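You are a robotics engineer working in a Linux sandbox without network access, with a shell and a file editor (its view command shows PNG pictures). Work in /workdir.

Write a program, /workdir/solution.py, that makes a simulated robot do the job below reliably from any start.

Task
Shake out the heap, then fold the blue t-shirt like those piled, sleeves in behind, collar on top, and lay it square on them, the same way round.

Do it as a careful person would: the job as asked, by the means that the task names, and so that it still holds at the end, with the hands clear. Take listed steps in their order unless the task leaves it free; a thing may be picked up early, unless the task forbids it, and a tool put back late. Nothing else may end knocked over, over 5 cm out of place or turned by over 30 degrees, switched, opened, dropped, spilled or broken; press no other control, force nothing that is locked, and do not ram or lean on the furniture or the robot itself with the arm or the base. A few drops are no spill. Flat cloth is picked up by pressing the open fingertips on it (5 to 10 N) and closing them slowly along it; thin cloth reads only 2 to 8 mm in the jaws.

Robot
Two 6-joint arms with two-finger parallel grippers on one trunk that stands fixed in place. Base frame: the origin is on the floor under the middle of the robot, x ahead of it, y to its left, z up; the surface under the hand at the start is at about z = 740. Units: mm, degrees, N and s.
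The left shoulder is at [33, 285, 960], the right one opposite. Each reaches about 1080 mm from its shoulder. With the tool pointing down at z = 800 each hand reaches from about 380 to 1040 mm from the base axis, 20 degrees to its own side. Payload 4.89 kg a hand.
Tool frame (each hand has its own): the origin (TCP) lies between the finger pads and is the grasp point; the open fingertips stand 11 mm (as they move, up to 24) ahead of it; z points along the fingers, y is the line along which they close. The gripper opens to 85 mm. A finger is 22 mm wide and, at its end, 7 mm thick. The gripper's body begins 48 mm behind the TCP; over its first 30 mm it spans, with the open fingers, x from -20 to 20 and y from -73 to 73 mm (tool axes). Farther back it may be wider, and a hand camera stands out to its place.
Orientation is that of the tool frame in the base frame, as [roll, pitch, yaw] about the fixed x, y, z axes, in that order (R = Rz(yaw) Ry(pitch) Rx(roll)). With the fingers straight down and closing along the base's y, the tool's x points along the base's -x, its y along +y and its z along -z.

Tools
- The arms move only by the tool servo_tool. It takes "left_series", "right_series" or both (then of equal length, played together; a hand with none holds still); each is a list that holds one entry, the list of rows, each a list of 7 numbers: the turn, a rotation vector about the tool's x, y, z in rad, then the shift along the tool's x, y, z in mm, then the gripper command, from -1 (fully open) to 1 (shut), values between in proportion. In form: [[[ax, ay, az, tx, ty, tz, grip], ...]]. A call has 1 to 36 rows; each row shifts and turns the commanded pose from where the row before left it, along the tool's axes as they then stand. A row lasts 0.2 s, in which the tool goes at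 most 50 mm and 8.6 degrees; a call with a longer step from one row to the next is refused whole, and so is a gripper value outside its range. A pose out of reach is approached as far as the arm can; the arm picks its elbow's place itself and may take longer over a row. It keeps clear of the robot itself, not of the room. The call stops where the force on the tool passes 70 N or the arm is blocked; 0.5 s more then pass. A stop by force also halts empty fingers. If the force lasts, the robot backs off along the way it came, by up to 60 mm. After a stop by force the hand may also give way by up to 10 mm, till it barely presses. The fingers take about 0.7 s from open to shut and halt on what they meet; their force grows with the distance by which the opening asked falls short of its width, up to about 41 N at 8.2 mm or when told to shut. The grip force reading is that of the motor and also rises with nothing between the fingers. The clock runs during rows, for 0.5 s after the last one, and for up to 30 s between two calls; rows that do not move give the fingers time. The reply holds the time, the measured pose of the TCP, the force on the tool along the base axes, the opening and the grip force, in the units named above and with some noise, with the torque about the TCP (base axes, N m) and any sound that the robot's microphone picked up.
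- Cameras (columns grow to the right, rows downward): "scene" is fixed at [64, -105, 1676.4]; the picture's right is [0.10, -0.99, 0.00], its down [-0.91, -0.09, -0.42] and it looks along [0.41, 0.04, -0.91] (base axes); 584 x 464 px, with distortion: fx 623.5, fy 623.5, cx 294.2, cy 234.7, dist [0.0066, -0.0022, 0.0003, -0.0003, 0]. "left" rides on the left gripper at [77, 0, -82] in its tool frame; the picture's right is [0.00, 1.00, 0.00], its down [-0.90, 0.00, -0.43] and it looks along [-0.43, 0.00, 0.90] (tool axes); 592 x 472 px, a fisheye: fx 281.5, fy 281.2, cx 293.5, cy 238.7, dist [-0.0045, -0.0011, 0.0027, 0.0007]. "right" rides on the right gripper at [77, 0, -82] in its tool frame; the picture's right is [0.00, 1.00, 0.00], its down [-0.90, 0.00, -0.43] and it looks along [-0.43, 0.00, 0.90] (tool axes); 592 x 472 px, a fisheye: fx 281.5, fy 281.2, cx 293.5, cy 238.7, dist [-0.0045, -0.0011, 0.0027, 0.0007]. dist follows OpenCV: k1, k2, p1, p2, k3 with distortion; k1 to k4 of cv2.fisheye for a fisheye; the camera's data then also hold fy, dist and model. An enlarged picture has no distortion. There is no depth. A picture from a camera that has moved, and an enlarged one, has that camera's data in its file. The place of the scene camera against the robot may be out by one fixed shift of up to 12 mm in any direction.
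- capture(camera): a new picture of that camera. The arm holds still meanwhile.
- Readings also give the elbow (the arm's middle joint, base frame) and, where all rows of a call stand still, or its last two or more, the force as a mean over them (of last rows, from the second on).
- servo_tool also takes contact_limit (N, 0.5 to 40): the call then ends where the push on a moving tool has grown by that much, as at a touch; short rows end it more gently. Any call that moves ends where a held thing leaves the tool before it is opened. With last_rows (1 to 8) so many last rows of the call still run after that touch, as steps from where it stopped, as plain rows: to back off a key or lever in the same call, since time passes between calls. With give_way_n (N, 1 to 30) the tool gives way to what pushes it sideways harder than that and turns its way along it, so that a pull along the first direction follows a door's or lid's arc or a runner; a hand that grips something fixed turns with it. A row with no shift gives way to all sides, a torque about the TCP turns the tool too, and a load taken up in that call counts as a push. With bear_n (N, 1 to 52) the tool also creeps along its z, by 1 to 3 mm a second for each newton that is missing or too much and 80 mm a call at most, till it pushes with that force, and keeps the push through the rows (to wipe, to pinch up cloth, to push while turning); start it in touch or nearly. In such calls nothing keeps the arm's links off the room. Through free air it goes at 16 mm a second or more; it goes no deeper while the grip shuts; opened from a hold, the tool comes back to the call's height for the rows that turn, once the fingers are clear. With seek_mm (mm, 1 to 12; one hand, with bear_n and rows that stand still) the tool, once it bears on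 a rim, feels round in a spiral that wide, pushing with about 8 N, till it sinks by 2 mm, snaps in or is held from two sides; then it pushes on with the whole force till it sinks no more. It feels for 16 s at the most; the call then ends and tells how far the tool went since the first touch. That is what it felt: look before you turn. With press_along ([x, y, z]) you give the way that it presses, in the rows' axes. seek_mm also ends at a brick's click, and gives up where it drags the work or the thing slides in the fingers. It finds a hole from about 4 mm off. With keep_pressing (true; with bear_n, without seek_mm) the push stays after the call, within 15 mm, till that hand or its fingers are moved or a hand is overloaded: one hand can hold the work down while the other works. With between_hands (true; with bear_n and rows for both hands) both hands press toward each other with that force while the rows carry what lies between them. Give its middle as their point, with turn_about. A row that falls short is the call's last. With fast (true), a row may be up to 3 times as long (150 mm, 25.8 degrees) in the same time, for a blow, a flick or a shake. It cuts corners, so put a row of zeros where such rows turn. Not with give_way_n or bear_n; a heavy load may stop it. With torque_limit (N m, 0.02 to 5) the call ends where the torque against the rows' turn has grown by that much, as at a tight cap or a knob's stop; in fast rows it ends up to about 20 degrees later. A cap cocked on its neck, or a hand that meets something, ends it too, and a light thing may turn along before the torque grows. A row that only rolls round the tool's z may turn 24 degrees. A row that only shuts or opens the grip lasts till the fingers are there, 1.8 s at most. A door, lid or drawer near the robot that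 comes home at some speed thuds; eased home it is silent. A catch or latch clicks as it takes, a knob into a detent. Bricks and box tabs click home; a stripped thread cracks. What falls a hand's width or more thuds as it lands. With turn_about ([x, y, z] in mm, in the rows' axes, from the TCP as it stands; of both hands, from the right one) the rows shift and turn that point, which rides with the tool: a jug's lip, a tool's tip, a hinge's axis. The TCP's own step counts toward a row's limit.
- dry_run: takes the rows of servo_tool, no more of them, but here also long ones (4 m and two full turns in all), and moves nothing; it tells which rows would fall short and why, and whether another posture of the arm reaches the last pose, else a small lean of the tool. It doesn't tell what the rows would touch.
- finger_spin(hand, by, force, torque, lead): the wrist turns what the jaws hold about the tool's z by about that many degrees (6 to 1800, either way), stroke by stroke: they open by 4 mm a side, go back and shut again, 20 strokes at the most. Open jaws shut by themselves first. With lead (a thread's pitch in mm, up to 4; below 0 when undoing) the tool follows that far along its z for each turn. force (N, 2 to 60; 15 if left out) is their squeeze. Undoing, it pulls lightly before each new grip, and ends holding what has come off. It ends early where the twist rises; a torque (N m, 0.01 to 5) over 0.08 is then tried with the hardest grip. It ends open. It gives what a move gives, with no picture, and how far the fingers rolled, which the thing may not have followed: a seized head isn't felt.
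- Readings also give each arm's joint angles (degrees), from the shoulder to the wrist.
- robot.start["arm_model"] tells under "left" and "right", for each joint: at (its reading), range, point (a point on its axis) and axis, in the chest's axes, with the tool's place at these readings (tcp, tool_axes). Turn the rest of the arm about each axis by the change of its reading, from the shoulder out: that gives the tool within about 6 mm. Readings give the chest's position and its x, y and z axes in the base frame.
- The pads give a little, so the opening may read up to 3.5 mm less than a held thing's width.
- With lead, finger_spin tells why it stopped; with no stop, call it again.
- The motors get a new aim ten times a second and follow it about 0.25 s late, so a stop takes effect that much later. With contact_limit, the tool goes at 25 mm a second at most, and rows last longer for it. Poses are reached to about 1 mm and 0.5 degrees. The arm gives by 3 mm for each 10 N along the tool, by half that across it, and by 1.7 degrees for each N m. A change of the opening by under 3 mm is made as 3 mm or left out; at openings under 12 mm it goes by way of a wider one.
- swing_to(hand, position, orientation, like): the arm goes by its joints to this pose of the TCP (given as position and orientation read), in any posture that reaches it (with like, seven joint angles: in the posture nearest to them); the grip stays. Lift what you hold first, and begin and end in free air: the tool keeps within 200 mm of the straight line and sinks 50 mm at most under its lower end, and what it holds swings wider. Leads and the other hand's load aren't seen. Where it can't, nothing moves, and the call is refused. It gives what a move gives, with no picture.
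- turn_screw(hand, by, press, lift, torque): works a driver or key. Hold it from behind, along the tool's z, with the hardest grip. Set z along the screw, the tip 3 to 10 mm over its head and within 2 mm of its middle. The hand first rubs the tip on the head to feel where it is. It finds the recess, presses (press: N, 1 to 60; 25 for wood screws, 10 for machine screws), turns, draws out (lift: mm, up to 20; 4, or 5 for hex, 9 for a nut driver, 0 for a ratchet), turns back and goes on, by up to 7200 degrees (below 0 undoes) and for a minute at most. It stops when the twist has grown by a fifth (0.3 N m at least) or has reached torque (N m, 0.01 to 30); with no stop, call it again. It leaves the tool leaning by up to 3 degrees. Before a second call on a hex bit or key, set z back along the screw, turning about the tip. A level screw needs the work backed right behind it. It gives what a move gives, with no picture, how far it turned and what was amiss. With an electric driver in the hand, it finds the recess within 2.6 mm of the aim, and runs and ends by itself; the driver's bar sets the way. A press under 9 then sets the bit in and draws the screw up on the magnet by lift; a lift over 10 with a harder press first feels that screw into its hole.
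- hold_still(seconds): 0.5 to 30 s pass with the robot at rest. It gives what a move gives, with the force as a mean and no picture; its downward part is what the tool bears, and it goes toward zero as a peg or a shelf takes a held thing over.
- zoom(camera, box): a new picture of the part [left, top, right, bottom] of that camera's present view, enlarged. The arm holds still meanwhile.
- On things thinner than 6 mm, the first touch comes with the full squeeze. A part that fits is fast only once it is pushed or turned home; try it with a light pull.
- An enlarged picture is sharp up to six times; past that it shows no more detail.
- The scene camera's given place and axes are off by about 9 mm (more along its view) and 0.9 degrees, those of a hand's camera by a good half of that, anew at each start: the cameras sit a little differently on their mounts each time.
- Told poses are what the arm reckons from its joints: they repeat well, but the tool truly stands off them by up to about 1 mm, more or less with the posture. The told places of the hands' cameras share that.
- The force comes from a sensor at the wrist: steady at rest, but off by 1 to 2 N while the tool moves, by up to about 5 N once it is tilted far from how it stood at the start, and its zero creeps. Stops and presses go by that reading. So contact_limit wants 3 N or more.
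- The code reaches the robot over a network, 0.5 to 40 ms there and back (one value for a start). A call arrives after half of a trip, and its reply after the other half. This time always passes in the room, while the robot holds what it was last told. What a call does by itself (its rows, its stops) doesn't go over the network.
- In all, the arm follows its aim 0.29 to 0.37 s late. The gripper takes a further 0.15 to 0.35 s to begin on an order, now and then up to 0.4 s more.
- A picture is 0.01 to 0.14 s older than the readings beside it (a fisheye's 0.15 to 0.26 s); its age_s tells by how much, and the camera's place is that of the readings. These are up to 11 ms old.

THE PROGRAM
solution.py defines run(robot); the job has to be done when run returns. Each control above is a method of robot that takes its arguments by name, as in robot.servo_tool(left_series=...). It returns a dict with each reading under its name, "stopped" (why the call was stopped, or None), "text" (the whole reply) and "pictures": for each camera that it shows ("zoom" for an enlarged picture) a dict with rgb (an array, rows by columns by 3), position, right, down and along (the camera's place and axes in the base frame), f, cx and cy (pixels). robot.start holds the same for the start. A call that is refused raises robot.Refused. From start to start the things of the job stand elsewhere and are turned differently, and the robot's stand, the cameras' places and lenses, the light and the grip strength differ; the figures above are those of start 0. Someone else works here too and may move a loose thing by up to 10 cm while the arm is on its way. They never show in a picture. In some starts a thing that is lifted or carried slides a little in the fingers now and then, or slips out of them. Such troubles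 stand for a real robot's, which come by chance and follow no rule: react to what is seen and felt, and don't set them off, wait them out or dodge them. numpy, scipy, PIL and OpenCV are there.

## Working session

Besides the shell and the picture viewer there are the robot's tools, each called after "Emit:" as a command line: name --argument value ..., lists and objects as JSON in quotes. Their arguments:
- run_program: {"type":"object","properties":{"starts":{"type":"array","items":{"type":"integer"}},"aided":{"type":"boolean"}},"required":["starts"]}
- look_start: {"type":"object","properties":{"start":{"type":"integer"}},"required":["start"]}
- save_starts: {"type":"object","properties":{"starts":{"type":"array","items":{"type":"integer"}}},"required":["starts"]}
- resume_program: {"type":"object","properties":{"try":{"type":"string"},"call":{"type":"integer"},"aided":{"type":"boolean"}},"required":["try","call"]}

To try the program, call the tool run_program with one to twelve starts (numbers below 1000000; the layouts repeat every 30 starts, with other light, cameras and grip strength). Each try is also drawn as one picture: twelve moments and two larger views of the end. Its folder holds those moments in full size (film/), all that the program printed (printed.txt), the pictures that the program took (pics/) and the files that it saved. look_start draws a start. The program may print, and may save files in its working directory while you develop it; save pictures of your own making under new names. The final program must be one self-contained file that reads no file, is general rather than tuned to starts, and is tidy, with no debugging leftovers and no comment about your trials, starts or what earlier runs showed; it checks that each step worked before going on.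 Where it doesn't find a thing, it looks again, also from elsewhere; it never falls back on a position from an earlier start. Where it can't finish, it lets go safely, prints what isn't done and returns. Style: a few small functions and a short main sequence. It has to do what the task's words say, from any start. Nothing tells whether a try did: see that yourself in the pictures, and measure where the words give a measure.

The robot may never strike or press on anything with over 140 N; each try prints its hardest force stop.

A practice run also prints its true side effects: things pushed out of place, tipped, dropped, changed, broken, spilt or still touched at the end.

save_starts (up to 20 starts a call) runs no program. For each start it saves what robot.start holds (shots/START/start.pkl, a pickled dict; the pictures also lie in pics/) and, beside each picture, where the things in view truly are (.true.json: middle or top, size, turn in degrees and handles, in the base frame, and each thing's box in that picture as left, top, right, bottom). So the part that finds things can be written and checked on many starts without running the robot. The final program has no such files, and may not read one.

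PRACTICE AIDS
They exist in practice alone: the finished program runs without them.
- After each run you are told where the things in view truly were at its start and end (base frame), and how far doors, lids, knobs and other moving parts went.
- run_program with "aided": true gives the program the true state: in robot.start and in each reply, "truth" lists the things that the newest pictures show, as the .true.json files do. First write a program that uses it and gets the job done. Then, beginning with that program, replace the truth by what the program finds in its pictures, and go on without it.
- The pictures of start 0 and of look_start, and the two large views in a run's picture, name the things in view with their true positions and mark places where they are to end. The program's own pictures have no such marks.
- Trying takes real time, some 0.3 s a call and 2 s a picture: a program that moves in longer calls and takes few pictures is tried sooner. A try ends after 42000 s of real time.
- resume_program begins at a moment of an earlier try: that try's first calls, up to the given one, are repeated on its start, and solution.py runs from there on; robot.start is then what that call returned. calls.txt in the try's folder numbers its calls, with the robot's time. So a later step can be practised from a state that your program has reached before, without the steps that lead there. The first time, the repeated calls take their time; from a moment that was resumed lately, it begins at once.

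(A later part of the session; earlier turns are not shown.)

```bash
cd /workdir; cat dev/p1_arms.py dev/p2_see.py
```

```text
"""Shake out the t-shirt, fold it like those on the pile and lay it on them."""
import cv2
import numpy as np
from scipy.spatial import cKDTree
from scipy.spatial.transform import Rotation

TABLE = 740.0
LEFT, RIGHT = HANDS = ("left", "right")
SIDE = {LEFT: 1, RIGHT: -1}
ARM_BASE = {LEFT: np.array([60.0, 420.0, 960.0]), RIGHT: np.array([60.0, -420.0, 960.0])}
TIP = 24.0          # shut fingertips ahead of the TCP
WRIST = 266.0       # wrist behind the shut fingertips
OPEN = 85.0
GIVE = 0.3          # mm that the arm yields to each newton
BITE = 50.0         # opening with which flat cloth is pinched


class Trouble(Exception):
    """A step did not work; the hands let go and the shirt is looked at anew."""


def unit(degrees):
    a = np.radians(degrees)
    return np.array([np.cos(a), np.sin(a)])


def bearing(v):
    return np.degrees(np.arctan2(v[1], v[0]))


def across(v):
    """v turned a quarter to the left."""
    return np.stack([-v[..., 1], v[..., 0]], -1)


# ---------------------------------------------------------------- the arms
# A pose is [x, y, z of the shut fingertips, yaw, lean towards x, lean towards y].

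def attitude(p):
    lean = Rotation.from_rotvec([p[5], -p[4], 0], degrees=True)
    return lean * Rotation.from_euler("ZY", [p[3], 180], degrees=True)


def heading(hand, xy):
    """Bearing of the plane in which the arm reaches for xy."""
    d = np.asarray(xy)[:2] - ARM_BASE[hand][:2]
    return bearing(d) + SIDE[hand] * np.degrees(np.arcsin(min(1, 134 / np.hypot(*d))))


def extension(hand, tip, leans):
    """Distance from shoulder to wrist for each lean of the fingers."""
    along = Rotation.from_rotvec(np.c_[leans[:, 1], -leans[:, 0], 0 * leans[:, 0]], degrees=True).apply([0, 0, -1])
    w = tip - WRIST * along - ARM_BASE[hand]
    r = np.maximum(np.hypot(w[:, 0], w[:, 1]), 135)
    plane = np.arctan2(w[:, 1], w[:, 0]) + SIDE[hand] * np.arcsin(134 / r)
    pitch = np.arctan2(along[:, 0] * np.cos(plane) + along[:, 1] * np.sin(plane), -along[:, 2])
    return np.hypot(np.sqrt(r * r - 134 ** 2) - 100 * np.cos(pitch), w[:, 2] - 100 * np.sin(pitch))


def pose(hand, xy, z, yaw, level=False, lean=np.zeros(2)):
    """Fingers down, leaning no more than reach asks; `level` keeps both tips equally high."""
    tip = np.array([xy[0], xy[1], z], float)
    plane = heading(hand, tip)
    yaw = np.clip(yaw, plane - 168, plane + 168)
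    more = np.arange(-34.0, 35) if level else np.arange(-30.0, 100)
    leans = lean + more[:, None] * unit(yaw if level else plane) - level * (lean @ unit(yaw + 90)) * unit(yaw + 90)
    reach = extension(hand, tip, leans)
    strain = np.maximum(reach - 785, 0) + np.maximum(270 - reach, 0)
    return np.r_[tip, yaw, leans[np.argmin(strain + 0.3 * np.abs(more))]]


def level_yaw(hand, xy, yaw):
    """The yaw nearest to this one at which the hand reaches xy with both fingertips on the table."""
    for share in np.linspace(0, 1, 7):
        nearer = yaw + share * ((heading(hand, xy) - yaw + 90) % 180 - 90)
        p = pose(hand, xy, TABLE + 30, nearer, level=True)
        if extension(hand, p[:3], p[None, 4:])[0] < 788:
            break
    return nearer


def radius(hand, xy):
    return np.linalg.norm(xy - ARM_BASE[hand][:2], axis=-1)


def farthest(hand, y, radius):
    """The greatest x at this y within `radius` of the arm's base."""
    base = ARM_BASE[hand]
    return base[0] + np.sqrt(max(radius ** 2 - (y - base[1]) ** 2, 0))


class Arms:
    def __init__(self, robot):
        self.robot, self.reading = robot, robot.start
        self.opening = {h: OPEN if self.width(h) > 12 else 0.0 for h in HANDS}
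        self.pose = {h: self.measured(h) for h in HANDS}
        self.left_edge = np.inf

    def poses(self, places, level=False):
        """A pose for each hand's (xy, z, yaw). Wrists lean away from each other and from the table's end."""
        apart, most = np.zeros(2), {h: 0.0 if radius(h, place[0]) > 900 else 24.0 for h, place in places.items()}
        for _ in range(4):
            result = {}
            for h, (xy, z, yaw) in places.items():
                lean = -SIDE[h] * unit(bearing(apart)) * min(np.linalg.norm(apart), most[h])
                result[h] = pose(h, xy, z, yaw, level, lean + [0, np.clip((xy[1] - self.left_edge + 90) / 4.5, 0, 16)])
            if len(result) == 2:
                gap = np.subtract(*(result[h][:2] - attitude(result[h]).apply([0, 0, WRIST])[:2] for h in HANDS))
                apart += unit(bearing(gap)) * max(245 - np.linalg.norm(gap), 0) / 9
        return result

    def width(self, hand):
        return self.reading[hand + "_grip_width"]

    def holds(self, hand):
        return self.opening[hand] == 0 and self.width(hand) > 0.4

    def force(self, hand):
        return np.array(self.reading[hand + "_force"], float)

    def tool(self, hand):
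        turn = Rotation.from_euler("xyz", self.reading[hand + "_orientation"], degrees=True)
        return np.array(self.reading[hand + "_position"], float), turn

    def measured(self, hand):
        tcp, turn = self.tool(hand)
        along = turn.apply([0, 0, 1])
        lean = unit(bearing(along)) * np.degrees(np.arccos(np.clip(-along[2], -1, 1)))
        upright = Rotation.from_rotvec([-lean[1], lean[0], 0], degrees=True) * turn
        plane = heading(hand, tcp)
        yaw = plane + (bearing(upright.apply([-1, 0, 0])) - plane + 180) % 360 - 180
        return np.r_[tcp + TIP * along, yaw, lean]

    def rows(self, hand, track):
        at, turn = self.tool(hand)
        last, rows = self.pose[hand], []
        for p, opening in track:
            step = np.zeros(6)
            if not np.array_equal(p, last):
                aim = attitude(p)
                tcp = p[:3] - aim.apply([0, 0, TIP])
                step = np.r_[(turn.inv() * aim).as_rotvec(), turn.inv().apply(tcp - at)]
                at, turn, last = tcp, aim, p
            rows.append([*step.tolist(), float(1 - 2 * opening / OPEN)])
        return rows

    def go(self, *legs, **options):
        """Each leg is a dict: a pose for left and right, `grip` ({hand: opening}), `step` (mm a row)."""
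        now, opening = dict(self.pose), dict(self.opening)
        hands = [h for h in HANDS if any(h in leg or h in leg.get("grip", ()) for leg in legs)]
        tracks = {h: [] for h in hands}
        for leg in legs:
            opening.update(leg.get("grip", {}))
            gap = {h: leg.get(h, now[h]) - now[h] for h in hands}
            n = max(max(np.linalg.norm(g[:3]) / leg.get("step", 90), np.linalg.norm(g[3:]) / 18)
                    for g in gap.values())
            n = max(1, int(np.ceil(n - 0.1)))
            for h in hands:
                tracks[h] += [(now[h] + gap[h] * (k / n), opening[h]) for k in range(1, n + 1)]
                now[h] = tracks[h][-1][0]
        for first in range(0, len(tracks[hands[0]]), 36):
            self.play({h: t[first:first + 36] for h, t in tracks.items()}, options or {"fast": True})

    def play(self, tracks, options):
        series = {h + "_series": [self.rows(h, t)] for h, t in tracks.items()}
        try:
            self.reading = self.robot.servo_tool(**series, **options)
        except self.robot.Refused as why:
            self.pose = {h: self.measured(h) for h in HANDS}
            raise Trouble(f"a move was refused: {why}")
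        stopped = self.reading["stopped"]
        for h, track in tracks.items():
            self.pose[h], self.opening[h] = track[-1]
            if stopped or np.linalg.norm((self.measured(h) - self.pose[h])[:3]) > 4:
                self.pose[h] = self.measured(h)
            if stopped:
                self.opening[h] = min(self.width(h), OPEN) if self.width(h) > 12 else 0.0
        if stopped:
            raise Trouble(stopped)

    def picture(self, camera):
        return self.robot.capture(camera=camera)["pictures"][camera]


# ---------------------------------------------------------------- seeing

CELL = 2.0
GRID = np.stack(np.meshgrid(np.arange(100, 1300, CELL), np.arange(-860, 940, CELL), indexing="ij"), -1)

# Half of the flat shirt's outline: mm to the side of its middle, mm down from the collar.
COLLAR, SHOULDER, ARMPIT, HEM = (80, 0), (207, 66), (234, 275), (230, 677)
BODY = [[(-80, 0), (-40, 20), (40, 20), COLLAR, SHOULDER], [(234, 295), (232, 480)]]
SLEEVES = [[SHOULDER, (368, 177), (283, 280), ARMPIT]], [[SHOULDER, (339, 219), (281, 305), (234, 288)]]
CORNER = [[(231, 540), HEM, (90, 677)]]
FOLDED = [(0, 8), (70, 0), (85, 14), (137, 22), (137, 352), (0, 352)]


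def project(pic, points):
    """Pixel of each point in a hand's fisheye picture, and whether it lies in view."""
    d = points - np.asarray(pic["position"])
    x, y, z = d @ np.asarray(pic["right"]), d @ np.asarray(pic["down"]), d @ np.asarray(pic["along"])
    r = np.hypot(x, y) + 1e-9
    angle = np.arctan2(r, z)
    scale = angle * np.polyval([*pic["dist"][::-1], 1], angle ** 2) / r
    u, v = pic["cx"] + pic["f"] * x * scale, pic["cy"] + pic["fy"] * y * scale
    rows, columns = pic["rgb"].shape[:2]
    return u, v, (angle < 1.0) & (u > 1) & (v > 1) & (u < columns - 2) & (v < rows - 2)


def blueness(pic):
    """log(blue / red), balanced on the wood; nan on the dark fingers."""
    rgb = cv2.GaussianBlur(np.asarray(pic["rgb"], np.float32), (0, 0), 0.7) + 3
    blue, bright = np.log(rgb[..., 2] / rgb[..., 0]), rgb.max(2)
    wood = (blue < -0.2) & (bright > 90)
    if wood.sum() > 3000:
        blue -= np.median(blue[wood]) + 0.41
    dark = (bright < 0.3 * np.percentile(bright, 90)) & (blue < 0.55)
    blue[cv2.dilate(cv2.morphologyEx(dark.astype("u1"), cv2.MORPH_OPEN, disc(4)), disc(4)) > 0] = np.nan
    return blue


def disc(mm):
    return cv2.getStructuringElement(cv2.MORPH_ELLIPSE, (2 * int(mm / CELL) + 1,) * 2)


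def plan(pics, z):
    """Blueness of the plane at height z on GRID, from the picture that sees each place best."""
    points = np.dstack([GRID[::4, ::4], np.full(GRID[::4, ::4].shape[:2], z)])
    fine = [(np.indices(GRID.shape[:2])[k] / 4).astype("f4") for k in (1, 0)]
    total, weights = 0, 0
    for pic in pics:
        u, v, seen = project(pic, points)
        worth = seen * (np.linalg.norm(points - np.asarray(pic["position"]), axis=2) / 500) ** -16
        u, v, worth = (cv2.remap(a.astype("f4"), *fine, cv2.INTER_LINEAR) for a in (u, v, worth))
        blue = cv2.remap(blueness(pic), u, v, cv2.INTER_LINEAR, borderValue=np.nan)
        worth[np.isnan(blue)] = 0
        total, weights = total + np.nan_to_num(blue) * worth, weights + worth
    return np.where(weights > 0, total / np.maximum(weights, 1e-30), np.nan)


def largest(mask):
    count, labels, stats, _ = cv2.connectedComponentsWithStats(mask.astype("u1"))
    return labels == 1 + np.argmax(stats[1:, cv2.CC_STAT_AREA]) if count > 1 else labels > 0


def filled(mask):
    outlines, _ = cv2.findContours(mask.astype("u1"), cv2.RETR_EXTERNAL, cv2.CHAIN_APPROX_NONE)
    return cv2.drawContours(np.zeros(mask.shape, "u1"), outlines, -1, 1, -1) > 0


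def blue_parts(blue):
    core = cv2.morphologyEx((blue > 0.45).astype("u1"), cv2.MORPH_OPEN, disc(4))
    return (cv2.dilate(core, disc(4)) > 0) & (blue > 0.12)


def rim(mask, blue):
    """Points and outward normals of the mask's outline where it borders on wood."""
    outlines, _ = cv2.findContours(mask.astype("u1"), cv2.RETR_EXTERNAL, cv2.CHAIN_APPROX_NONE)
    j, i = np.vstack([o[::2, 0] for o in outlines]).T
    slope = np.stack([g[i, j] for g in np.gradient(cv2.GaussianBlur(mask.astype("f4"), (0, 0), 2.5))], -1)
    normals = -slope / (np.linalg.norm(slope, axis=1, keepdims=True) + 1e-9)
    points = GRID[i, j] + normals * CELL / 2
    real = at(blue, points + 7 * normals) < -0.1
    return points[real], normals[real]


def at(chart, points):
    cells = np.clip(np.round((points - GRID[0, 0]) / CELL).astype(int), 0, np.array(chart.shape) - 1)
    return chart[cells[..., 0], cells[..., 1]]


def turned(points, degrees):
    c, s = unit(degrees)
    return np.asarray(points, float) @ np.array([[c, s], [-s, c]])


def pattern(lines, side=1):
    """Points and outward normals along lines of corners, in a frame whose x points to the collar."""
    lines = [np.array([(-down, side * out) for out, down in line], float) for line in lines]
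    points, normals = [], []
    for a, b in (pair for line in lines for pair in zip(line, line[1:])):
        length = np.linalg.norm(b - a)
        n = int(np.ceil(length / 12))
        points += [a + (b - a) * (k + 0.5) / n for k in range(n)]
        normals += [-side * across((b - a) / length)] * n
    return np.array(points), np.array(normals)


class Match:
    """A pattern drawn onto an outline: its origin, the bearing of its x and the share of it that fits."""

    def __init__(self, edge, shape, centre, angle):
        points, normals = edge
        tree, middle = cKDTree(np.c_[points, 14 * normals]), shape[0].mean(0)
        for limit in (25, 20, 16, 13, 11, 11, 11):
            own, facing = turned(shape[0] - middle, angle), turned(shape[1], angle)
            distance, k = tree.query(np.c_[centre + own, 14 * facing])
            fits = distance < limit
            lever = np.c_[facing, np.sum(across(own) * facing, 1) / 100][fits]
            off = np.sum((points[k] - centre - own) * facing, 1)[fits]
            shift = np.linalg.solve(lever.T @ lever + 0.3 * np.eye(3), lever.T @ off)
            centre, angle = centre + shift[:2], angle + np.degrees(shift[2] / 100)
        self.origin, self.angle = centre - turned(middle, angle), angle
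        self.share, self.misfit = fits.mean(), np.minimum(distance, 11).mean()

    def place(self, out, down):
        return self.origin + turned(np.stack([-np.asarray(down), out], -1), self.angle)


def matches(edge, shape, angles, about=None, count=8):
    """The likeliest places of a pattern on an outline, found by votes."""
    points, normals = edge[0][::2], edge[1][::2]
    peaks = []
    for angle in angles if len(points) > 20 else ():
        i, j = np.nonzero(normals @ turned(shape[1], angle).T > 0.93)
        votes = points[i] - turned(shape[0] - shape[0].mean(0), angle)[j]
        if about is not None:
            votes = votes[np.linalg.norm(votes - about, axis=1) < 110]
        box = np.histogram2d(*votes.T, bins=(120, 180), range=((100, 1300), (-860, 940)))[0]
        box = cv2.GaussianBlur(box, (3, 3), 0.8)
        k = np.unravel_index(np.argmax(box), box.shape)
        peaks.append((-box[k], angle, GRID[0, 0] + 10 * np.array(k) + 5))
    return [Match(edge, shape, centre, angle) for _, angle, centre in sorted(peaks)[:count]]


class Pile:
    """The folded shirts: middle, bearing of the collar, size and height of the top."""

    def __init__(self, pics, top=TABLE + 45):
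        blue = plan(pics, top - 6)
        mask = blue_parts(blue)
        if not mask.any():
            raise Trouble("the pile is not in view")
        edge, shape = rim(mask, blue), [np.vstack(a) for a in zip(pattern([FOLDED]), pattern([FOLDED], -1))]
        found = matches(edge, shape, range(0, 360, 4))
        found += [Match(edge, shape, m.origin + turned(shape[0].mean(0), m.angle), m.angle + 180) for m in found]
        best = min(found, key=lambda m: m.misfit, default=None)
        if best is None or best.share < 0.5:
            raise Trouble("the pile is not in view")
        self.angle, self.top, self.share = (best.angle + 180) % 360 - 180, top, best.share
        points, normals = turned(edge[0] - best.origin, -best.angle), turned(edge[1], -best.angle)

        def side(axis, sign, expected):
            own = points[(sign * normals[:, axis] > 0.8) & (np.abs(points[:, axis] - expected) < 15)
                         & (np.abs(points - [-FOLDED[-1][1] / 2, 0]) < 200).all(1), axis]
            return sign * np.percentile(sign * own, 85 if expected == 0 else 50) if len(own) > 10 else expected

        half, length = FOLDED[-2]
        collar, fold, left, right = side(0, 1, 0), side(0, -1, -length), side(1, 1, half), side(1, -1, -half)
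        self.length, self.width = collar - fold, left - right
        self.centre = best.place((left + right) / 2, -(collar + fold) / 2)
        self.left = self.centre[1] + np.abs(unit(self.angle)[::-1]) @ [self.length, self.width] / 2

    def covers(self, points, margin):
        own = np.abs(turned(points - self.centre, -self.angle))
        return (own[..., 0] < self.length / 2 + margin) & (own[..., 1] < self.width / 2 + margin)
```

```bash
cd /workdir; cat dev/p3_shirt.py; cat dev/e7.py dev/debug.py
```

```text
class Bench:
    """The table's edges and the pile."""

    def __init__(self, pics):
        blue = plan(pics, TABLE)
        wood = cv2.morphologyEx((blue < -0.2).astype("u1"), cv2.MORPH_OPEN, disc(10)) > 0
        wood &= largest(cv2.dilate((wood | blue_parts(blue)).astype("u1"), disc(6)))
        xs, ys = GRID[wood.sum(1) * CELL > 200, 0, 0], GRID[0, wood.sum(0) * CELL > 200, 1]
        if not len(xs) or not len(ys):
            raise Trouble("the table is not in view")
        self.near, self.far, self.left = xs[0], xs[-1], ys[-1]
        self.pile = Pile([p for p in pics if p["position"][1] < 0])

    def roomy(self):
        """Whether the right hand can reach past the left one to the middle of a shirt that lies crosswise."""
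        return self.pile.left < -150 and radius(RIGHT, [max(self.near, 360) + 290, self.pile.left + 375]) < 930

    def workable(self, points):
        """Whether the fingers can come down on the table at these points."""
        x, y = points[..., 0], points[..., 1]
        return ((x > max(self.near + 22, 345)) & (x < self.far - 50) & (y < self.left - 25)
                & ~self.pile.covers(points, 42))


class Shirt:
    """The loose shirt as seen from above."""

    def __init__(self, pics, bench, z=TABLE + 5):
        self.bench, self.blue = bench, plan(pics, z)
        beyond = (GRID[..., 0] > bench.far + 40) | (GRID[..., 1] > bench.left + 40)
        self.blue[bench.pile.covers(GRID, 22) | beyond | (GRID[..., 0] < bench.near - 60)] = np.nan
        parts = blue_parts(self.blue)
        self.mask = filled(largest(cv2.morphologyEx(parts.astype("u1"), cv2.MORPH_CLOSE, disc(6))))
        self.points = GRID[self.mask]
        if len(self.points) * CELL ** 2 < 6000:
            raise Trouble("the shirt is not in view")
        self.edge = rim(self.mask, self.blue)
        self.depth = cv2.distanceTransform(self.mask.astype("u1"), cv2.DIST_L2, 5) * CELL
        shade = cv2.medianBlur((np.nan_to_num(self.blue, nan=1).clip(0, 1) * 255).astype("u1"), 31) / 255
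        self.lettering = GRID[(self.depth > 8) & (self.blue < shade - 0.3)]

    def tip(self, hand, score):
        """The point in reach, a little inside the outline, at which `score` is highest."""
        inside = GRID[self.depth >= 16]
        inside = inside[self.bench.workable(inside) & (radius(hand, inside) < 1000)]
        if not len(inside):
            raise Trouble("the shirt lies out of reach")
        return inside[np.argmax(score(inside))]

    def axis(self):
        """The direction, to the left, of the outline's longest chord, and its length."""
        hull = cv2.convexHull(self.points.astype("f4"))[:, 0]
        chords = (hull[:, None] - hull).reshape(-1, 2)
        chord = chords[np.argmax(np.linalg.norm(chords, axis=1))]
        return unit((bearing(chord) + 20) % 180 - 20), np.linalg.norm(chord)

    def last_cloth(self, start, way, inset):
        """Going from `start` along `way`: the point that lies `inset` before the cloth ends."""
        line = start + np.arange(0, 160.0)[:, None] * way
        return line[np.argmin(np.r_[at(self.mask, line[:-1]), False])] - inset * way

    def flanks(self):
        """The sides of the shirt that lie flat from collar to armpit, the clearest first."""
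        found = []
        for side in (1, -1):
            shapes = [pattern(BODY + sleeve, side) for sleeve in SLEEVES]
            fits = [Flank(self, m, side) for s in shapes for m in matches(self.edge, s, range(0, 360, 6), count=5)]
            found += sorted(fits, key=lambda f: -f.score)[:1]
        return sorted(found, key=lambda f: -f.score)


class Flank:
    """One side of the shirt: shoulder, sleeve and side seam, and the hem's corner if it lies square."""

    def __init__(self, shirt, match, side):
        self.shirt, self.side, share, body = shirt, side, match.share, pattern(BODY, side)
        self.match = match = Match(shirt.edge, body, match.origin + turned(body[0].mean(0), match.angle), match.angle)
        self.up, self.out = unit(match.angle), side * unit(match.angle + 90)
        out, down = np.meshgrid(np.arange(0, 200, 20), np.arange(90, 500, 20))
        self.score = (share + match.share) / 2 - 2 * np.mean(at(shirt.blue, match.place(side * out, down)) < -0.1)
        shape = pattern(CORNER, side)
        expected = match.origin + turned(shape[0].mean(0), match.angle)
        corners = matches(shirt.edge, shape, match.angle + np.arange(-18, 19, 6), expected, 3)
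        self.corner = min(corners, key=lambda m: m.misfit, default=None)
        own = turned(shirt.lettering - match.origin, -match.angle)
        self.lettering = np.sum((np.abs(own[:, 0] + 185) < 45) & (np.abs(own[:, 1]) < 110)) * CELL ** 2

    def square(self):
        if self.corner is None or self.corner.share < 0.75:
            return False
        seam = self.corner.place(self.side * HEM[0], HEM[1]) - self.match.place(self.side * ARMPIT[0], ARMPIT[1])
        return abs(np.linalg.norm(seam) - HEM[1] + ARMPIT[1]) < 40 and abs(seam @ self.out) < 45

    def shoulder(self, out):
        return self.shirt.last_cloth(self.match.place(self.side * out, 100), self.up, 20)

    def hem(self, out):
        return self.shirt.last_cloth(self.corner.place(self.side * out, HEM[1] - 60), -unit(self.corner.angle), 20)

    def hem_corner(self, hand):
        """The corner between side seam and hem, if there is one near its due place."""
        expected = self.match.place(self.side * HEM[0], HEM[1])
        corner = self.shirt.tip(hand, lambda p: p @ (0.5 * self.out - self.up)
                                - 1e4 * (np.linalg.norm(p - expected, axis=1) > 170))
        return corner if np.linalg.norm(corner - expected) <= 170 else None

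    def hands(self):
        """The hands for the shoulder and for the hem."""
        return (LEFT, RIGHT) if self.up @ unit(75) > 0 else (RIGHT, LEFT)


class Strip:
    """The shirt with both sides folded in, measured along its length from the collar."""

    def __init__(self, shirt, up):
        centre = shirt.points.mean(0)
        self.lettering = len(shirt.lettering) * CELL ** 2
        points = turned(shirt.points - centre, -bearing(up))
        collar, hem = np.percentile(points[:, 0], [99.9, 0.6]) + [1, -4]
        stations = np.linspace(collar - 50, hem + 25, 40)
        slices = [points[np.abs(points[:, 0] - s) < 4, 1] for s in stations]
        sides = [np.array([f(s) if len(s) else 0 for s in slices]) for f in (np.max, np.min)]
        lines = [robust_line(stations, s) for s in sides]
        self.bulge = max(np.max(sign * (s - np.polyval(line, stations))) for sign, s, line in zip((1, -1), sides, lines))
        self.hollow = max(np.max(sign * (np.polyval(line, stations) - s)) for sign, s, line in zip((1, -1), sides, lines))
        middle, self.widths = (lines[0] + lines[1]) / 2, lines[0] - lines[1] + [0, CELL]
        self.up = turned(unit(np.degrees(np.arctan(middle[0]))), bearing(up))
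        self.collar = centre + turned([collar, np.polyval(middle, collar)], bearing(up))
        self.length, self.start = collar - hem, collar
        own = turned(shirt.lettering - self.collar, -bearing(self.up))
        self.off_centre = np.mean(np.percentile(own[:, 1], [3, 97])) if self.lettering else np.inf

    def width(self, down):
        return np.polyval(self.widths, self.start - down)

    def place(self, out, down):
        return self.collar - down * self.up + out * across(self.up)


def robust_line(x, y):
    weights = np.ones(len(x))
    for _ in range(8):
        line = np.polyfit(x, y, 1, w=weights)
        weights = 1 / np.hypot(y - np.polyval(line, x), 3)
    return line



def advance(arms, bench, done):
    pics = [arms.picture(h) for h in HANDS]
    shirt = Shirt(pics, bench)
    axis, extent = shirt.axis()
    note("=== look", done, "extent", extent, bearing(axis), "area", len(shirt.points) * 4)
    last = done[-1] if done else None
    if last == "sides":
        strip = Strip(shirt, arms.collar); tell_strip(strip)
        if 640 < strip.length < 720 and strip.bulge < 30 and abs(strip.width(360) - 266) < 35:
            lay_on_pile(arms, bench, strip)
            snap(arms, "end", HANDS)
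            return "pile"
        edge = {h: shirt.tip(h, lambda p: p @ [-1, SIDE[h]]) for h in HANDS}
        upper = LEFT if arms.collar[1] > 0 else RIGHT
        spread(arms, bench, pinch_pair(arms, edge), -1, {h: 45 if h == upper else 5 for h in HANDS})
        return "flank"
    if not done or extent < 360:
        shake_heap(arms, bench, Shirt(pics, bench, TABLE + 55))
        return "heap"
    flanks = tell(shirt)
    if flanks and flanks[0].score > 0.66 and flanks[0].hands()[0] == LEFT and not bench.roomy():
        shake_by_tip(arms, bench, shirt, -flanks[0].up - [0.3, 0])
        return "tip"
    for f in flanks:
        if f.score > 0.78 and f.square() and f.lettering > 1500 and abs(f.up[1]) > 0.8:
            arms.collar = fold_sides(arms, bench, f, bench.pile.width - 14)
            return "sides"
    for f in flanks:
        if f.score > 0.66 and done[-3:] != ["flank"] * 3 and flank_points(f):
            spread_by_flank(arms, bench, f)
            return "flank"
    if last == "tip" and (extent > 520 or done[-2:] == ["tip"] * 2):
        spread_by_ends(arms, bench, shirt)
        return "ends"
    shake_by_tip(arms, bench, shirt, -axis if last in ("heap", "tip", "trouble") else across(axis) if done.count("ends") % 2 else axis)
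    return "tip"


def run(robot):
    arms = Arms(Logged(robot)); t0 = time.time()
    bench = survey(arms); note(bench.near, bench.far, bench.left, bench.pile.centre, bench.pile.angle, bench.pile.left)
    done = []
    while "pile" not in done and len(done) < 11 and done.count('trouble') < 3:
        if time.time() - t0 > LIMIT + (2500 if done[-1:] == ["sides"] else 0):
            snap(arms, "timeout", HANDS); break
        try:
            done.append(advance(arms, bench, done))
        except Trouble as why:
            note("TROUBLE", why); done.append("trouble")
            snap(arms, "trouble", ("scene",))
            try: put_down(arms, bench)
            except Trouble as why: note("TROUBLE2", why); done.append("trouble"); arms.go(look_poses(bench))
    note("finished", done, time.time() - t0); print(done)
LIMIT = 9500


import pickle, time
np.set_printoptions(precision=1, suppress=True, linewidth=200)
def note(*a):
    with open('log.txt', 'a') as f: print(*[round(float(x), 2) if isinstance(x, (float, np.floating)) else x for x in a], file=f)
def snap(arms, tag, cams=('scene', 'right')):
    note('snap', tag)
    for c in cams: arms.picture(c)
class Logged:
    def __init__(s, robot):
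        s.r, s.start, s.Refused, s.n, s.t = robot, robot.start, robot.Refused, 0, robot.start.get('time', 0); s.t0 = time.time()
    def servo_tool(s, **k):
        t = time.time(); r = s.r.servo_tool(**k); s.n += 1
        n = len(next(v for a, v in k.items() if 'series' in a)[0])
        note(f"#{s.n} rows {n}{' bear' if 'bear_n' in k else ''} t={r['time']:.1f} (+{r['time']-s.t:.1f}) real {time.time()-t:.0f}",
             *[f"|{h[0]} {np.round(r[h+'_position']).astype(int)} F{np.array(r[h+'_force'])} w{r[h+'_grip_width']:.1f}" for h in HANDS if h+'_series' in k], r['stopped'] or '')
        if True: open('texts.txt', 'a').write(f"#{s.n}\n{r['text']}\n")
        s.t = r['time']; return r
    def keep(s, r, c):
        s.n += 1; tr = [t for t in r.get('truth') or [] if 'works' in t['name']]
        if type(s.r).__name__ != 'Mock':
            pickle.dump(dict(pic=r['pictures'][c], truth=tr[0] if tr else None, time=r.get('time')), open(f'c{s.n:03d}_{c}.pkl', 'wb'))
        note(f'#{s.n} cap {c}', *([np.array(tr[0]['own_corners']).astype(int).tolist(), tr[0]['neck'], tr[0]['lies_open']] if tr and c == 'right' else []))
        return r
    def capture(s, camera): return s.keep(s.r.capture(camera=camera), camera)
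    def zoom(s, **k): return s.keep(s.r.zoom(**k), 'zoom')
    def __getattr__(s, k): return getattr(s.r, k)
def tell(shirt):
    fl = shirt.flanks()
    for f in fl: note('flank', f.side, 'score', f.score, 'share', f.match.share, f.match.origin, f.match.angle, 'corner', f.corner and f.corner.share, f.square(), 'letters', f.lettering)
    return fl
def tell_strip(s):
    note('strip', s.collar, bearing(s.up), 'len', s.length, 'w', s.width(30), s.width(360), s.width(680), 'bulge', s.bulge, s.hollow, 'letters', s.lettering, 'off', s.off_centre)
```

```bash
cd /workdir; cat dev/p4_do.py
```

```text
# ---------------------------------------------------------------- handling

def look_poses(bench):
    """Both cameras look down on the free part of the table, each from its own end."""
    middle = (max(bench.near, 330) + bench.far) / 2 - 40
    y = bench.pile.left + 170
    return {LEFT: pose(LEFT, (min(middle, 780), bench.left - 210), TABLE + 340, -90),
            RIGHT: pose(RIGHT, (min(middle, farthest(RIGHT, y, 790)), y), TABLE + 340, 90),
            "grip": dict.fromkeys(HANDS, OPEN)}


def pile_pose(pile):
    return pose(RIGHT, pile.centre - [10, 0], TABLE + 380, 0)


def survey(arms):
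    arms.go({h: pose(h, (540, 260 * SIDE[h]), TABLE + 460, 0) for h in HANDS} | {"grip": dict.fromkeys(HANDS, OPEN)})
    bench = Bench([arms.picture(h) for h in HANDS])
    arms.left_edge = bench.left
    arms.go(look_poses(bench))
    return bench


def let_go(arms, hands, slide, *after):
    """Open a little, slide off the cloth and rise."""
    ends = {h: arms.pose[h] + [*slide, 6, 0, 0, 0] for h in hands}
    arms.go({"grip": dict.fromkeys(hands, 30.0)}, dict(ends, step=30),
            arms.poses({h: (p[:2], p[2] + 75, p[3]) for h, p in ends.items()}), *after)


def touch_height(p, opening):
    """How far above a surface this pose stands when its lowest fingertip touches."""
    x, y = np.abs(attitude(p).as_matrix()[2, :2])
    return 11 * x + opening / 2 * y - tips_back(opening)


def tips_back(opening):
    """How far the fingertips have drawn back at this opening."""
    return max(opening - 12, 0) ** 2 / 410


def press(arms, aims, force):
    """Feel for the surface under each aim; gives the poses that push on it with this force."""
    rest = {h: arms.force(h)[2] for h in aims}
    aims = {h: p - [0, 0, GIVE * 6, 0, 0, 0] for h, p in aims.items()}
    for _ in range(10):
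        arms.go(aims, {}, {})
        push = {h: arms.force(h)[2] - rest[h] for h in aims}
        note("press", *[f"{h} {aims[h][2]:.1f} {push[h]:.1f}" for h in aims])  #DBG
        aims = {h: p - [0, 0, GIVE * (force - push[h]), 0, 0, 0] for h, p in aims.items()}
        if all(2.5 < f < 2 * force for f in push.values()):
            break
    return aims


def pinch(arms, spots, z=TABLE + 2, meanwhile=()):
    """Press the open fingertips on the cloth at each hand's (xy, yaw) and close them along it."""
    spots = {h: (xy, level_yaw(h, xy, yaw)) for h, (xy, yaw) in spots.items()}

    def over(height):
        return arms.poses({h: (xy, z + height, yaw) for h, (xy, yaw) in spots.items()}, level=height < 60)

    def closing(row, opening):
        """The tool rises as the fingertips advance, and creeps sideways so that the rows keep their pace."""
        rise = tips_back(bite) - tips_back(opening)
        return {h: p + [*unit(p[3] + 90) * 1.7 * row, rise, 0, 0, 0] for h, p in pressed.items()} | {
            "grip": dict.fromkeys(spots, opening)}

    for bite, height, force in ((BITE, 100, 8), (BITE + 14, 30, 10), (BITE + 24, 30, 10)):
        arms.go(dict(over(height), grip=dict.fromkeys(spots, bite), **dict(meanwhile)), dict(over(14), step=70), {})
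        pressed = press(arms, {h: p + [0, 0, touch_height(p, bite), 0, 0, 0] for h, p in over(0).items()}, force)
        arms.go(*[closing(k, w) for k, w in enumerate([*np.linspace(bite, 13, 8), 0.0])], {})
        spots = {h: spot for h, spot in spots.items() if not arms.holds(h)}
        if not spots:
            return
    raise Trouble("the pinch took no cloth")


def pinch_pair(arms, points, z=TABLE + 2):
    """Pinch with both hands so that both ridges run along the line between them."""
    line = (bearing(points[LEFT] - points[RIGHT]) + 90) % 360 - 90
    at_edge = points[LEFT][1] > arms.left_edge - 100 and abs(line - 90) > 25
    pinch(arms, {LEFT: (points[LEFT], -90 if at_edge else line - 180), RIGHT: (points[RIGHT], line)}, z)
    return Hold(arms, {LEFT: -180, RIGHT: 0})


class Hold:
    """Both hands on the cloth: the line between them is carried about as one."""

    def __init__(self, arms, yaw):
        self.arms, self.yaw = arms, yaw
        left, right = arms.pose[LEFT], arms.pose[RIGHT]
        self.centre, self.z = (left + right)[:2] / 2, (left + right)[2] / 2
        self.span, self.angle = np.linalg.norm((left - right)[:2]), (bearing(left - right) + 90) % 360 - 90

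    def to(self, centre=None, z=None, step=90, **changes):
        """A leg to a new place."""
        vars(self).update(changes)
        self.centre = self.centre if centre is None else np.asarray(centre, float)
        self.z = self.z if z is None else z
        half = unit(self.angle) * self.span / 2
        places = {h: (self.centre + SIDE[h] * half, self.z, self.angle + self.yaw[h]) for h in HANDS}
        return dict(self.arms.poses(places), step=step)

    def go(self, *legs):
        self.arms.go(*legs)
        if not all(self.arms.holds(h) for h in HANDS):
            raise Trouble("the cloth slipped from the fingers")

    def lift(self, centre, z, angle=90):
        start, turn = np.r_[self.centre, self.z + 50], angle - self.angle
        legs = [self.to(z=self.z + 50)]
        for share in (0.33, 0.67, 1):
            place = start + (np.r_[centre, z] - start) * [share, share, min(1, 1.25 * share)]
            legs.append(self.to(place[:2], place[2], angle=angle - turn * (1 - share)))
        return legs

    def pull(self):
        return (self.arms.force(RIGHT) - self.arms.force(LEFT))[:2] @ unit(self.angle) / 2

    def stretch(self, most):
        """Draw the hands apart until the cloth between them is taut."""
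        slack = self.pull()
        while self.span < most and self.pull() - slack < TAUT:
            step = 35 if self.pull() - slack < 0.6 else 15
            self.go(self.to(self.centre - unit(self.angle) * step / 2, span=self.span + step))
            note("stretch", self.span, self.pull(), slack)  #DBG

    def shake(self):
        z = self.z
        return [self.to(z=z + rise, step=130) for rise in (110, 0, 110, 0)]


def berth(bench, span, beyond):
    """The y of a hold's middle and its span, so that it fits between the pile and the table's end.

    `beyond` is how far the cloth reaches past each hand."""
    first, last = bench.pile.left + max(beyond[RIGHT] + 15, 52), bench.left - max(beyond[LEFT] + 8, 30)
    span = min(span, last - first)
    return first + min((last - first - span) / 2, 25) + span / 2, span


def trail(arms, bench):
    """Shake what the left hand holds and draw it out across the table, so that its lowest tip lies free."""
    start = np.array([max(bench.near + 170, 450), bench.pile.left + 170, TABLE + 800])
    end = np.array([min(bench.far - 110, 930), bench.left - 120, TABLE + 18])
    way, held = bearing(end - start), arms.pose[LEFT]
    yaw = way - 180 * (abs(held[3] - way) > 90)

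    def through(a, b, shares, yaws):
        return [{LEFT: pose(LEFT, p[:2], p[2], np.interp(s, (0, 1), yaws))} for s in shares for p in [a + (b - a) * s]]

    rise = through(held[:3] + [0, 0, 60], start, (0, 0.35, 0.7, 1), (held[3], yaw))
    shake = [{LEFT: rise[-1][LEFT] - [0, 0, drop, 0, 0, 0], "step": 130} for drop in (260, 0, 260, 0, 0, 0)]
    arms.go(*rise, *shake)
    note("hang", arms.width(LEFT))  #DBG
    if not arms.holds(LEFT):
        raise Trouble("the cloth slipped from the fingers")
    arms.go(*through(start, end, (0.3, 0.6, 0.9, 1), (yaw, yaw)))
    let_go(arms, [LEFT], 15 * unit(way), look_poses(bench))


def shake_heap(arms, bench, shirt):
    """Take the top of the heap in the left hand and shake it out."""
    xy, aside = shirt.points.mean(0), {RIGHT: pile_pose(bench.pile) - [0, 60, 0, 0, 0, 0]}
    yaw = heading(LEFT, xy)
    for height in (84, 50):
        arms.go({LEFT: pose(LEFT, xy, TABLE + height + 100, yaw), "grip": {LEFT: 58.0}} | aside,
                {LEFT: pose(LEFT, xy, TABLE + height, yaw), "step": 50}, {"grip": {LEFT: 0.0}})
        if arms.holds(LEFT):
            break
    else:
        pinch(arms, {LEFT: (xy, yaw)}, TABLE + 10)
    trail(arms, bench)


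def shake_by_tip(arms, bench, shirt, way):
    """Take the tip that lies farthest along `way` in the left hand and shake the shirt out by it."""
    xy = shirt.tip(LEFT, lambda p: p @ way)
    yaw = -90 if xy[1] > bench.left - 100 else (bearing(xy - shirt.points.mean(0)) + 120) % 180 - 120
    note("tip", xy, yaw)  #DBG
    pinch(arms, {LEFT: (xy, yaw)}, meanwhile={RIGHT: pile_pose(bench.pile) - [0, 60, 0, 0, 0, 0]})
    trail(arms, bench)


def spread(arms, bench, hold, way, beyond):
    """Lift what both hands hold, stretch and shake it, and lay it flat moving along x (way is 1 or -1)."""
    drop = 530
    y, hold.span = berth(bench, hold.span - 30, beyond)
    reach = min(bench.far - 65, farthest(RIGHT, bench.pile.left + 85, 990))
    ends = (max(reach - drop - 50, 360), reach) if way > 0 else (reach, max(bench.near + 20, reach - drop - 30, 360))
    hold.go(*hold.lift((ends[0], y), TABLE + drop))
    hold.stretch(780)
    taut, at = hold.span, hold.centre
    y, span = berth(bench, taut, beyond)
    legs = [hold.to(at + [0, 45], span=taut - 90), *hold.shake(), hold.to(at, span=taut), *hold.shake()[:2],
            hold.to((ends[0], y), span=span), hold.to()]
    for share, height in ((0.12, 0.92), (0.55, 0.5), (0.92, 0.13)):
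        legs.append(hold.to((np.interp(share, (0, 1), ends), y), TABLE + height * drop, step=65))
    hold.go(*legs, hold.to((ends[1], y), TABLE + 16, step=45))
    let_go(arms, HANDS, (20 * way, 0), look_poses(bench))


def spread_by_ends(arms, bench, shirt, way=1):
    axis = shirt.axis()[0]
    ends = {h: shirt.tip(h, lambda p: SIDE[h] * p @ axis) for h in HANDS}
    note("ends", ends)  #DBG
    spread(arms, bench, pinch_pair(arms, ends), way, dict.fromkeys(HANDS, 20))


def lay_direction(flank, hold):
    """The way along x in which a shirt held by this side is laid without turning it over."""
    return 1 if flank.out @ unit(hold.angle - 90) > 0 else -1


def flank_points(flank):
    """Where to take a side by shoulder and hem corner, or None if either is out of reach."""
    upper, lower = flank.hands()
    points = {upper: flank.shoulder(140), lower: flank.hem_corner(lower)}
    if all(p is not None and flank.shirt.bench.workable(p) and radius(h, p) < 1005 for h, p in points.items()):
        return points


def spread_by_flank(arms, bench, flank):
    """Spread the shirt by one side, so that the other comes to lie flat and face up."""
    upper, lower = flank.hands()
    note("flank points", flank_points(flank))  #DBG
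    hold = pinch_pair(arms, flank_points(flank))
    way = lay_direction(flank, hold) * (1 if flank.lettering > 500 else -1)
    spread(arms, bench, hold, way, {upper: 55, lower: 12})


def fold_sides(arms, bench, flank, width):
    """Lift the shirt along one fold line and lay it down over its other side, both sleeves behind."""
    upper, lower = flank.hands()
    points = {upper: flank.shoulder(width / 2), lower: flank.hem(width / 2 - 2)}
    note("fold", points)  #DBG
    hold = pinch_pair(arms, points)
    way, taut = lay_direction(flank, hold), hold.span + 48
    y, span = berth(bench, taut, {upper: 45, lower: 5})
    near = max(bench.near + 40, 400)
    crease = near if way > 0 else near + width + 30
    hang, flap = width + 2, SLEEVES[0][0][1][0] - width / 2
    hold.go(*hold.lift((crease + way * flap, y), TABLE + hang + flap + 15), hold.to(span=max(span, taut - 15)),
            *hold.shake(), hold.to(), hold.to(), hold.to((crease, y), TABLE + hang, step=45), hold.to(),
            hold.to((crease + way * (hang - 30), y), TABLE + 40, step=45),
            hold.to((crease + way * (hang - 4), y), TABLE + 16, step=30))
    let_go(arms, HANDS, (25 * way, 0), look_poses(bench))
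    return unit(90 * SIDE[upper])


def lay_on_pile(arms, bench, strip):
    """Lift the strip by its middle, so that it folds in half, and lay it on the pile, collar on top."""
    arms.go({RIGHT: pile_pose(bench.pile)})
    pile = bench.pile = Pile([arms.picture(RIGHT)])
    length, mirrored = pile.length + 19, strip.up[1] > 0
    down = length + strip.length - max(strip.length, 672)
    outs = np.arange(strip.width(down) / 2 - PIN, 55, -5)
    out = next((o for o in outs if radius(RIGHT, strip.place(-o, down)) < 950), outs[-1])
    points = {LEFT: strip.place(outs[0], down), RIGHT: strip.place(-out, down)}
    note("pile", pile.centre, pile.angle, pile.length, pile.width, "pins", points)  #DBG
    pinch(arms, {h: (p, bearing(strip.up) + 90 - 180 * mirrored) for h, p in points.items()}, TABLE + 3)
    hold, hang, up = Hold(arms, dict.fromkeys(HANDS, -180 * mirrored)), length - BITE / 2, unit(pile.angle)
    end = pile.centre - up * (pile.length / 2 - BITE / 2) + across(up) * (outs[0] - out) / 2
    start, z = end + up * hang, pile.top + hang + 25
    hold.go(hold.to(z=hold.z + 40, step=40, span=hold.span + 8), hold.to(z=z - 40, step=70),
            *hold.lift(start, z, pile.angle + 90)[1:], hold.to(), hold.to(), hold.to())
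    snap(arms, "over pile", HANDS)  #DBG
    hold.go(hold.to(end + up * (hang - 30), z - 25, step=30), hold.to(end + up * 25, pile.top + 60, step=45),
            hold.to(end, pile.top + 22, step=30))
    let_go(arms, HANDS, -up * 25, look_poses(bench) | {RIGHT: pile_pose(pile)})


def put_down(arms, bench):
    """After trouble: lay down whatever is still held, over the free part of the table, and go back to look."""
    held = [h for h in HANDS if arms.holds(h) and arms.pose[h][2] > TABLE + 40]
    free = [h for h in HANDS if h not in held]
    if free:
        arms.go({"grip": dict.fromkeys(free, 40.0)},
                arms.poses({h: (p[:2], max(p[2], TABLE + 150), p[3]) for h in free for p in [arms.pose[h]]}))
    if held == [LEFT]:
        arms.go({RIGHT: pile_pose(bench.pile) - [0, 60, 0, 0, 0, 0]})
        return trail(arms, bench)
    if held:
        y = bench.pile.left + 130
        apart = np.linalg.norm((arms.pose[LEFT] - arms.pose[RIGHT])[:2]) if LEFT in held else np.inf
        ys = {RIGHT: y, LEFT: min(y + apart, bench.left - 100)}
        x = max(bench.near + 150, 450)
        arms.go(arms.poses({h: ((x, ys[h]), TABLE + 480, -90 * SIDE[h]) for h in HANDS}),
                arms.poses({h: ((min(x + 330, 880), ys[h]), TABLE + 20, -90 * SIDE[h]) for h in held}))
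        return let_go(arms, held, (15, 0), look_poses(bench))
    arms.go(look_poses(bench))


TAUT = 1.5
PIN = 18
```

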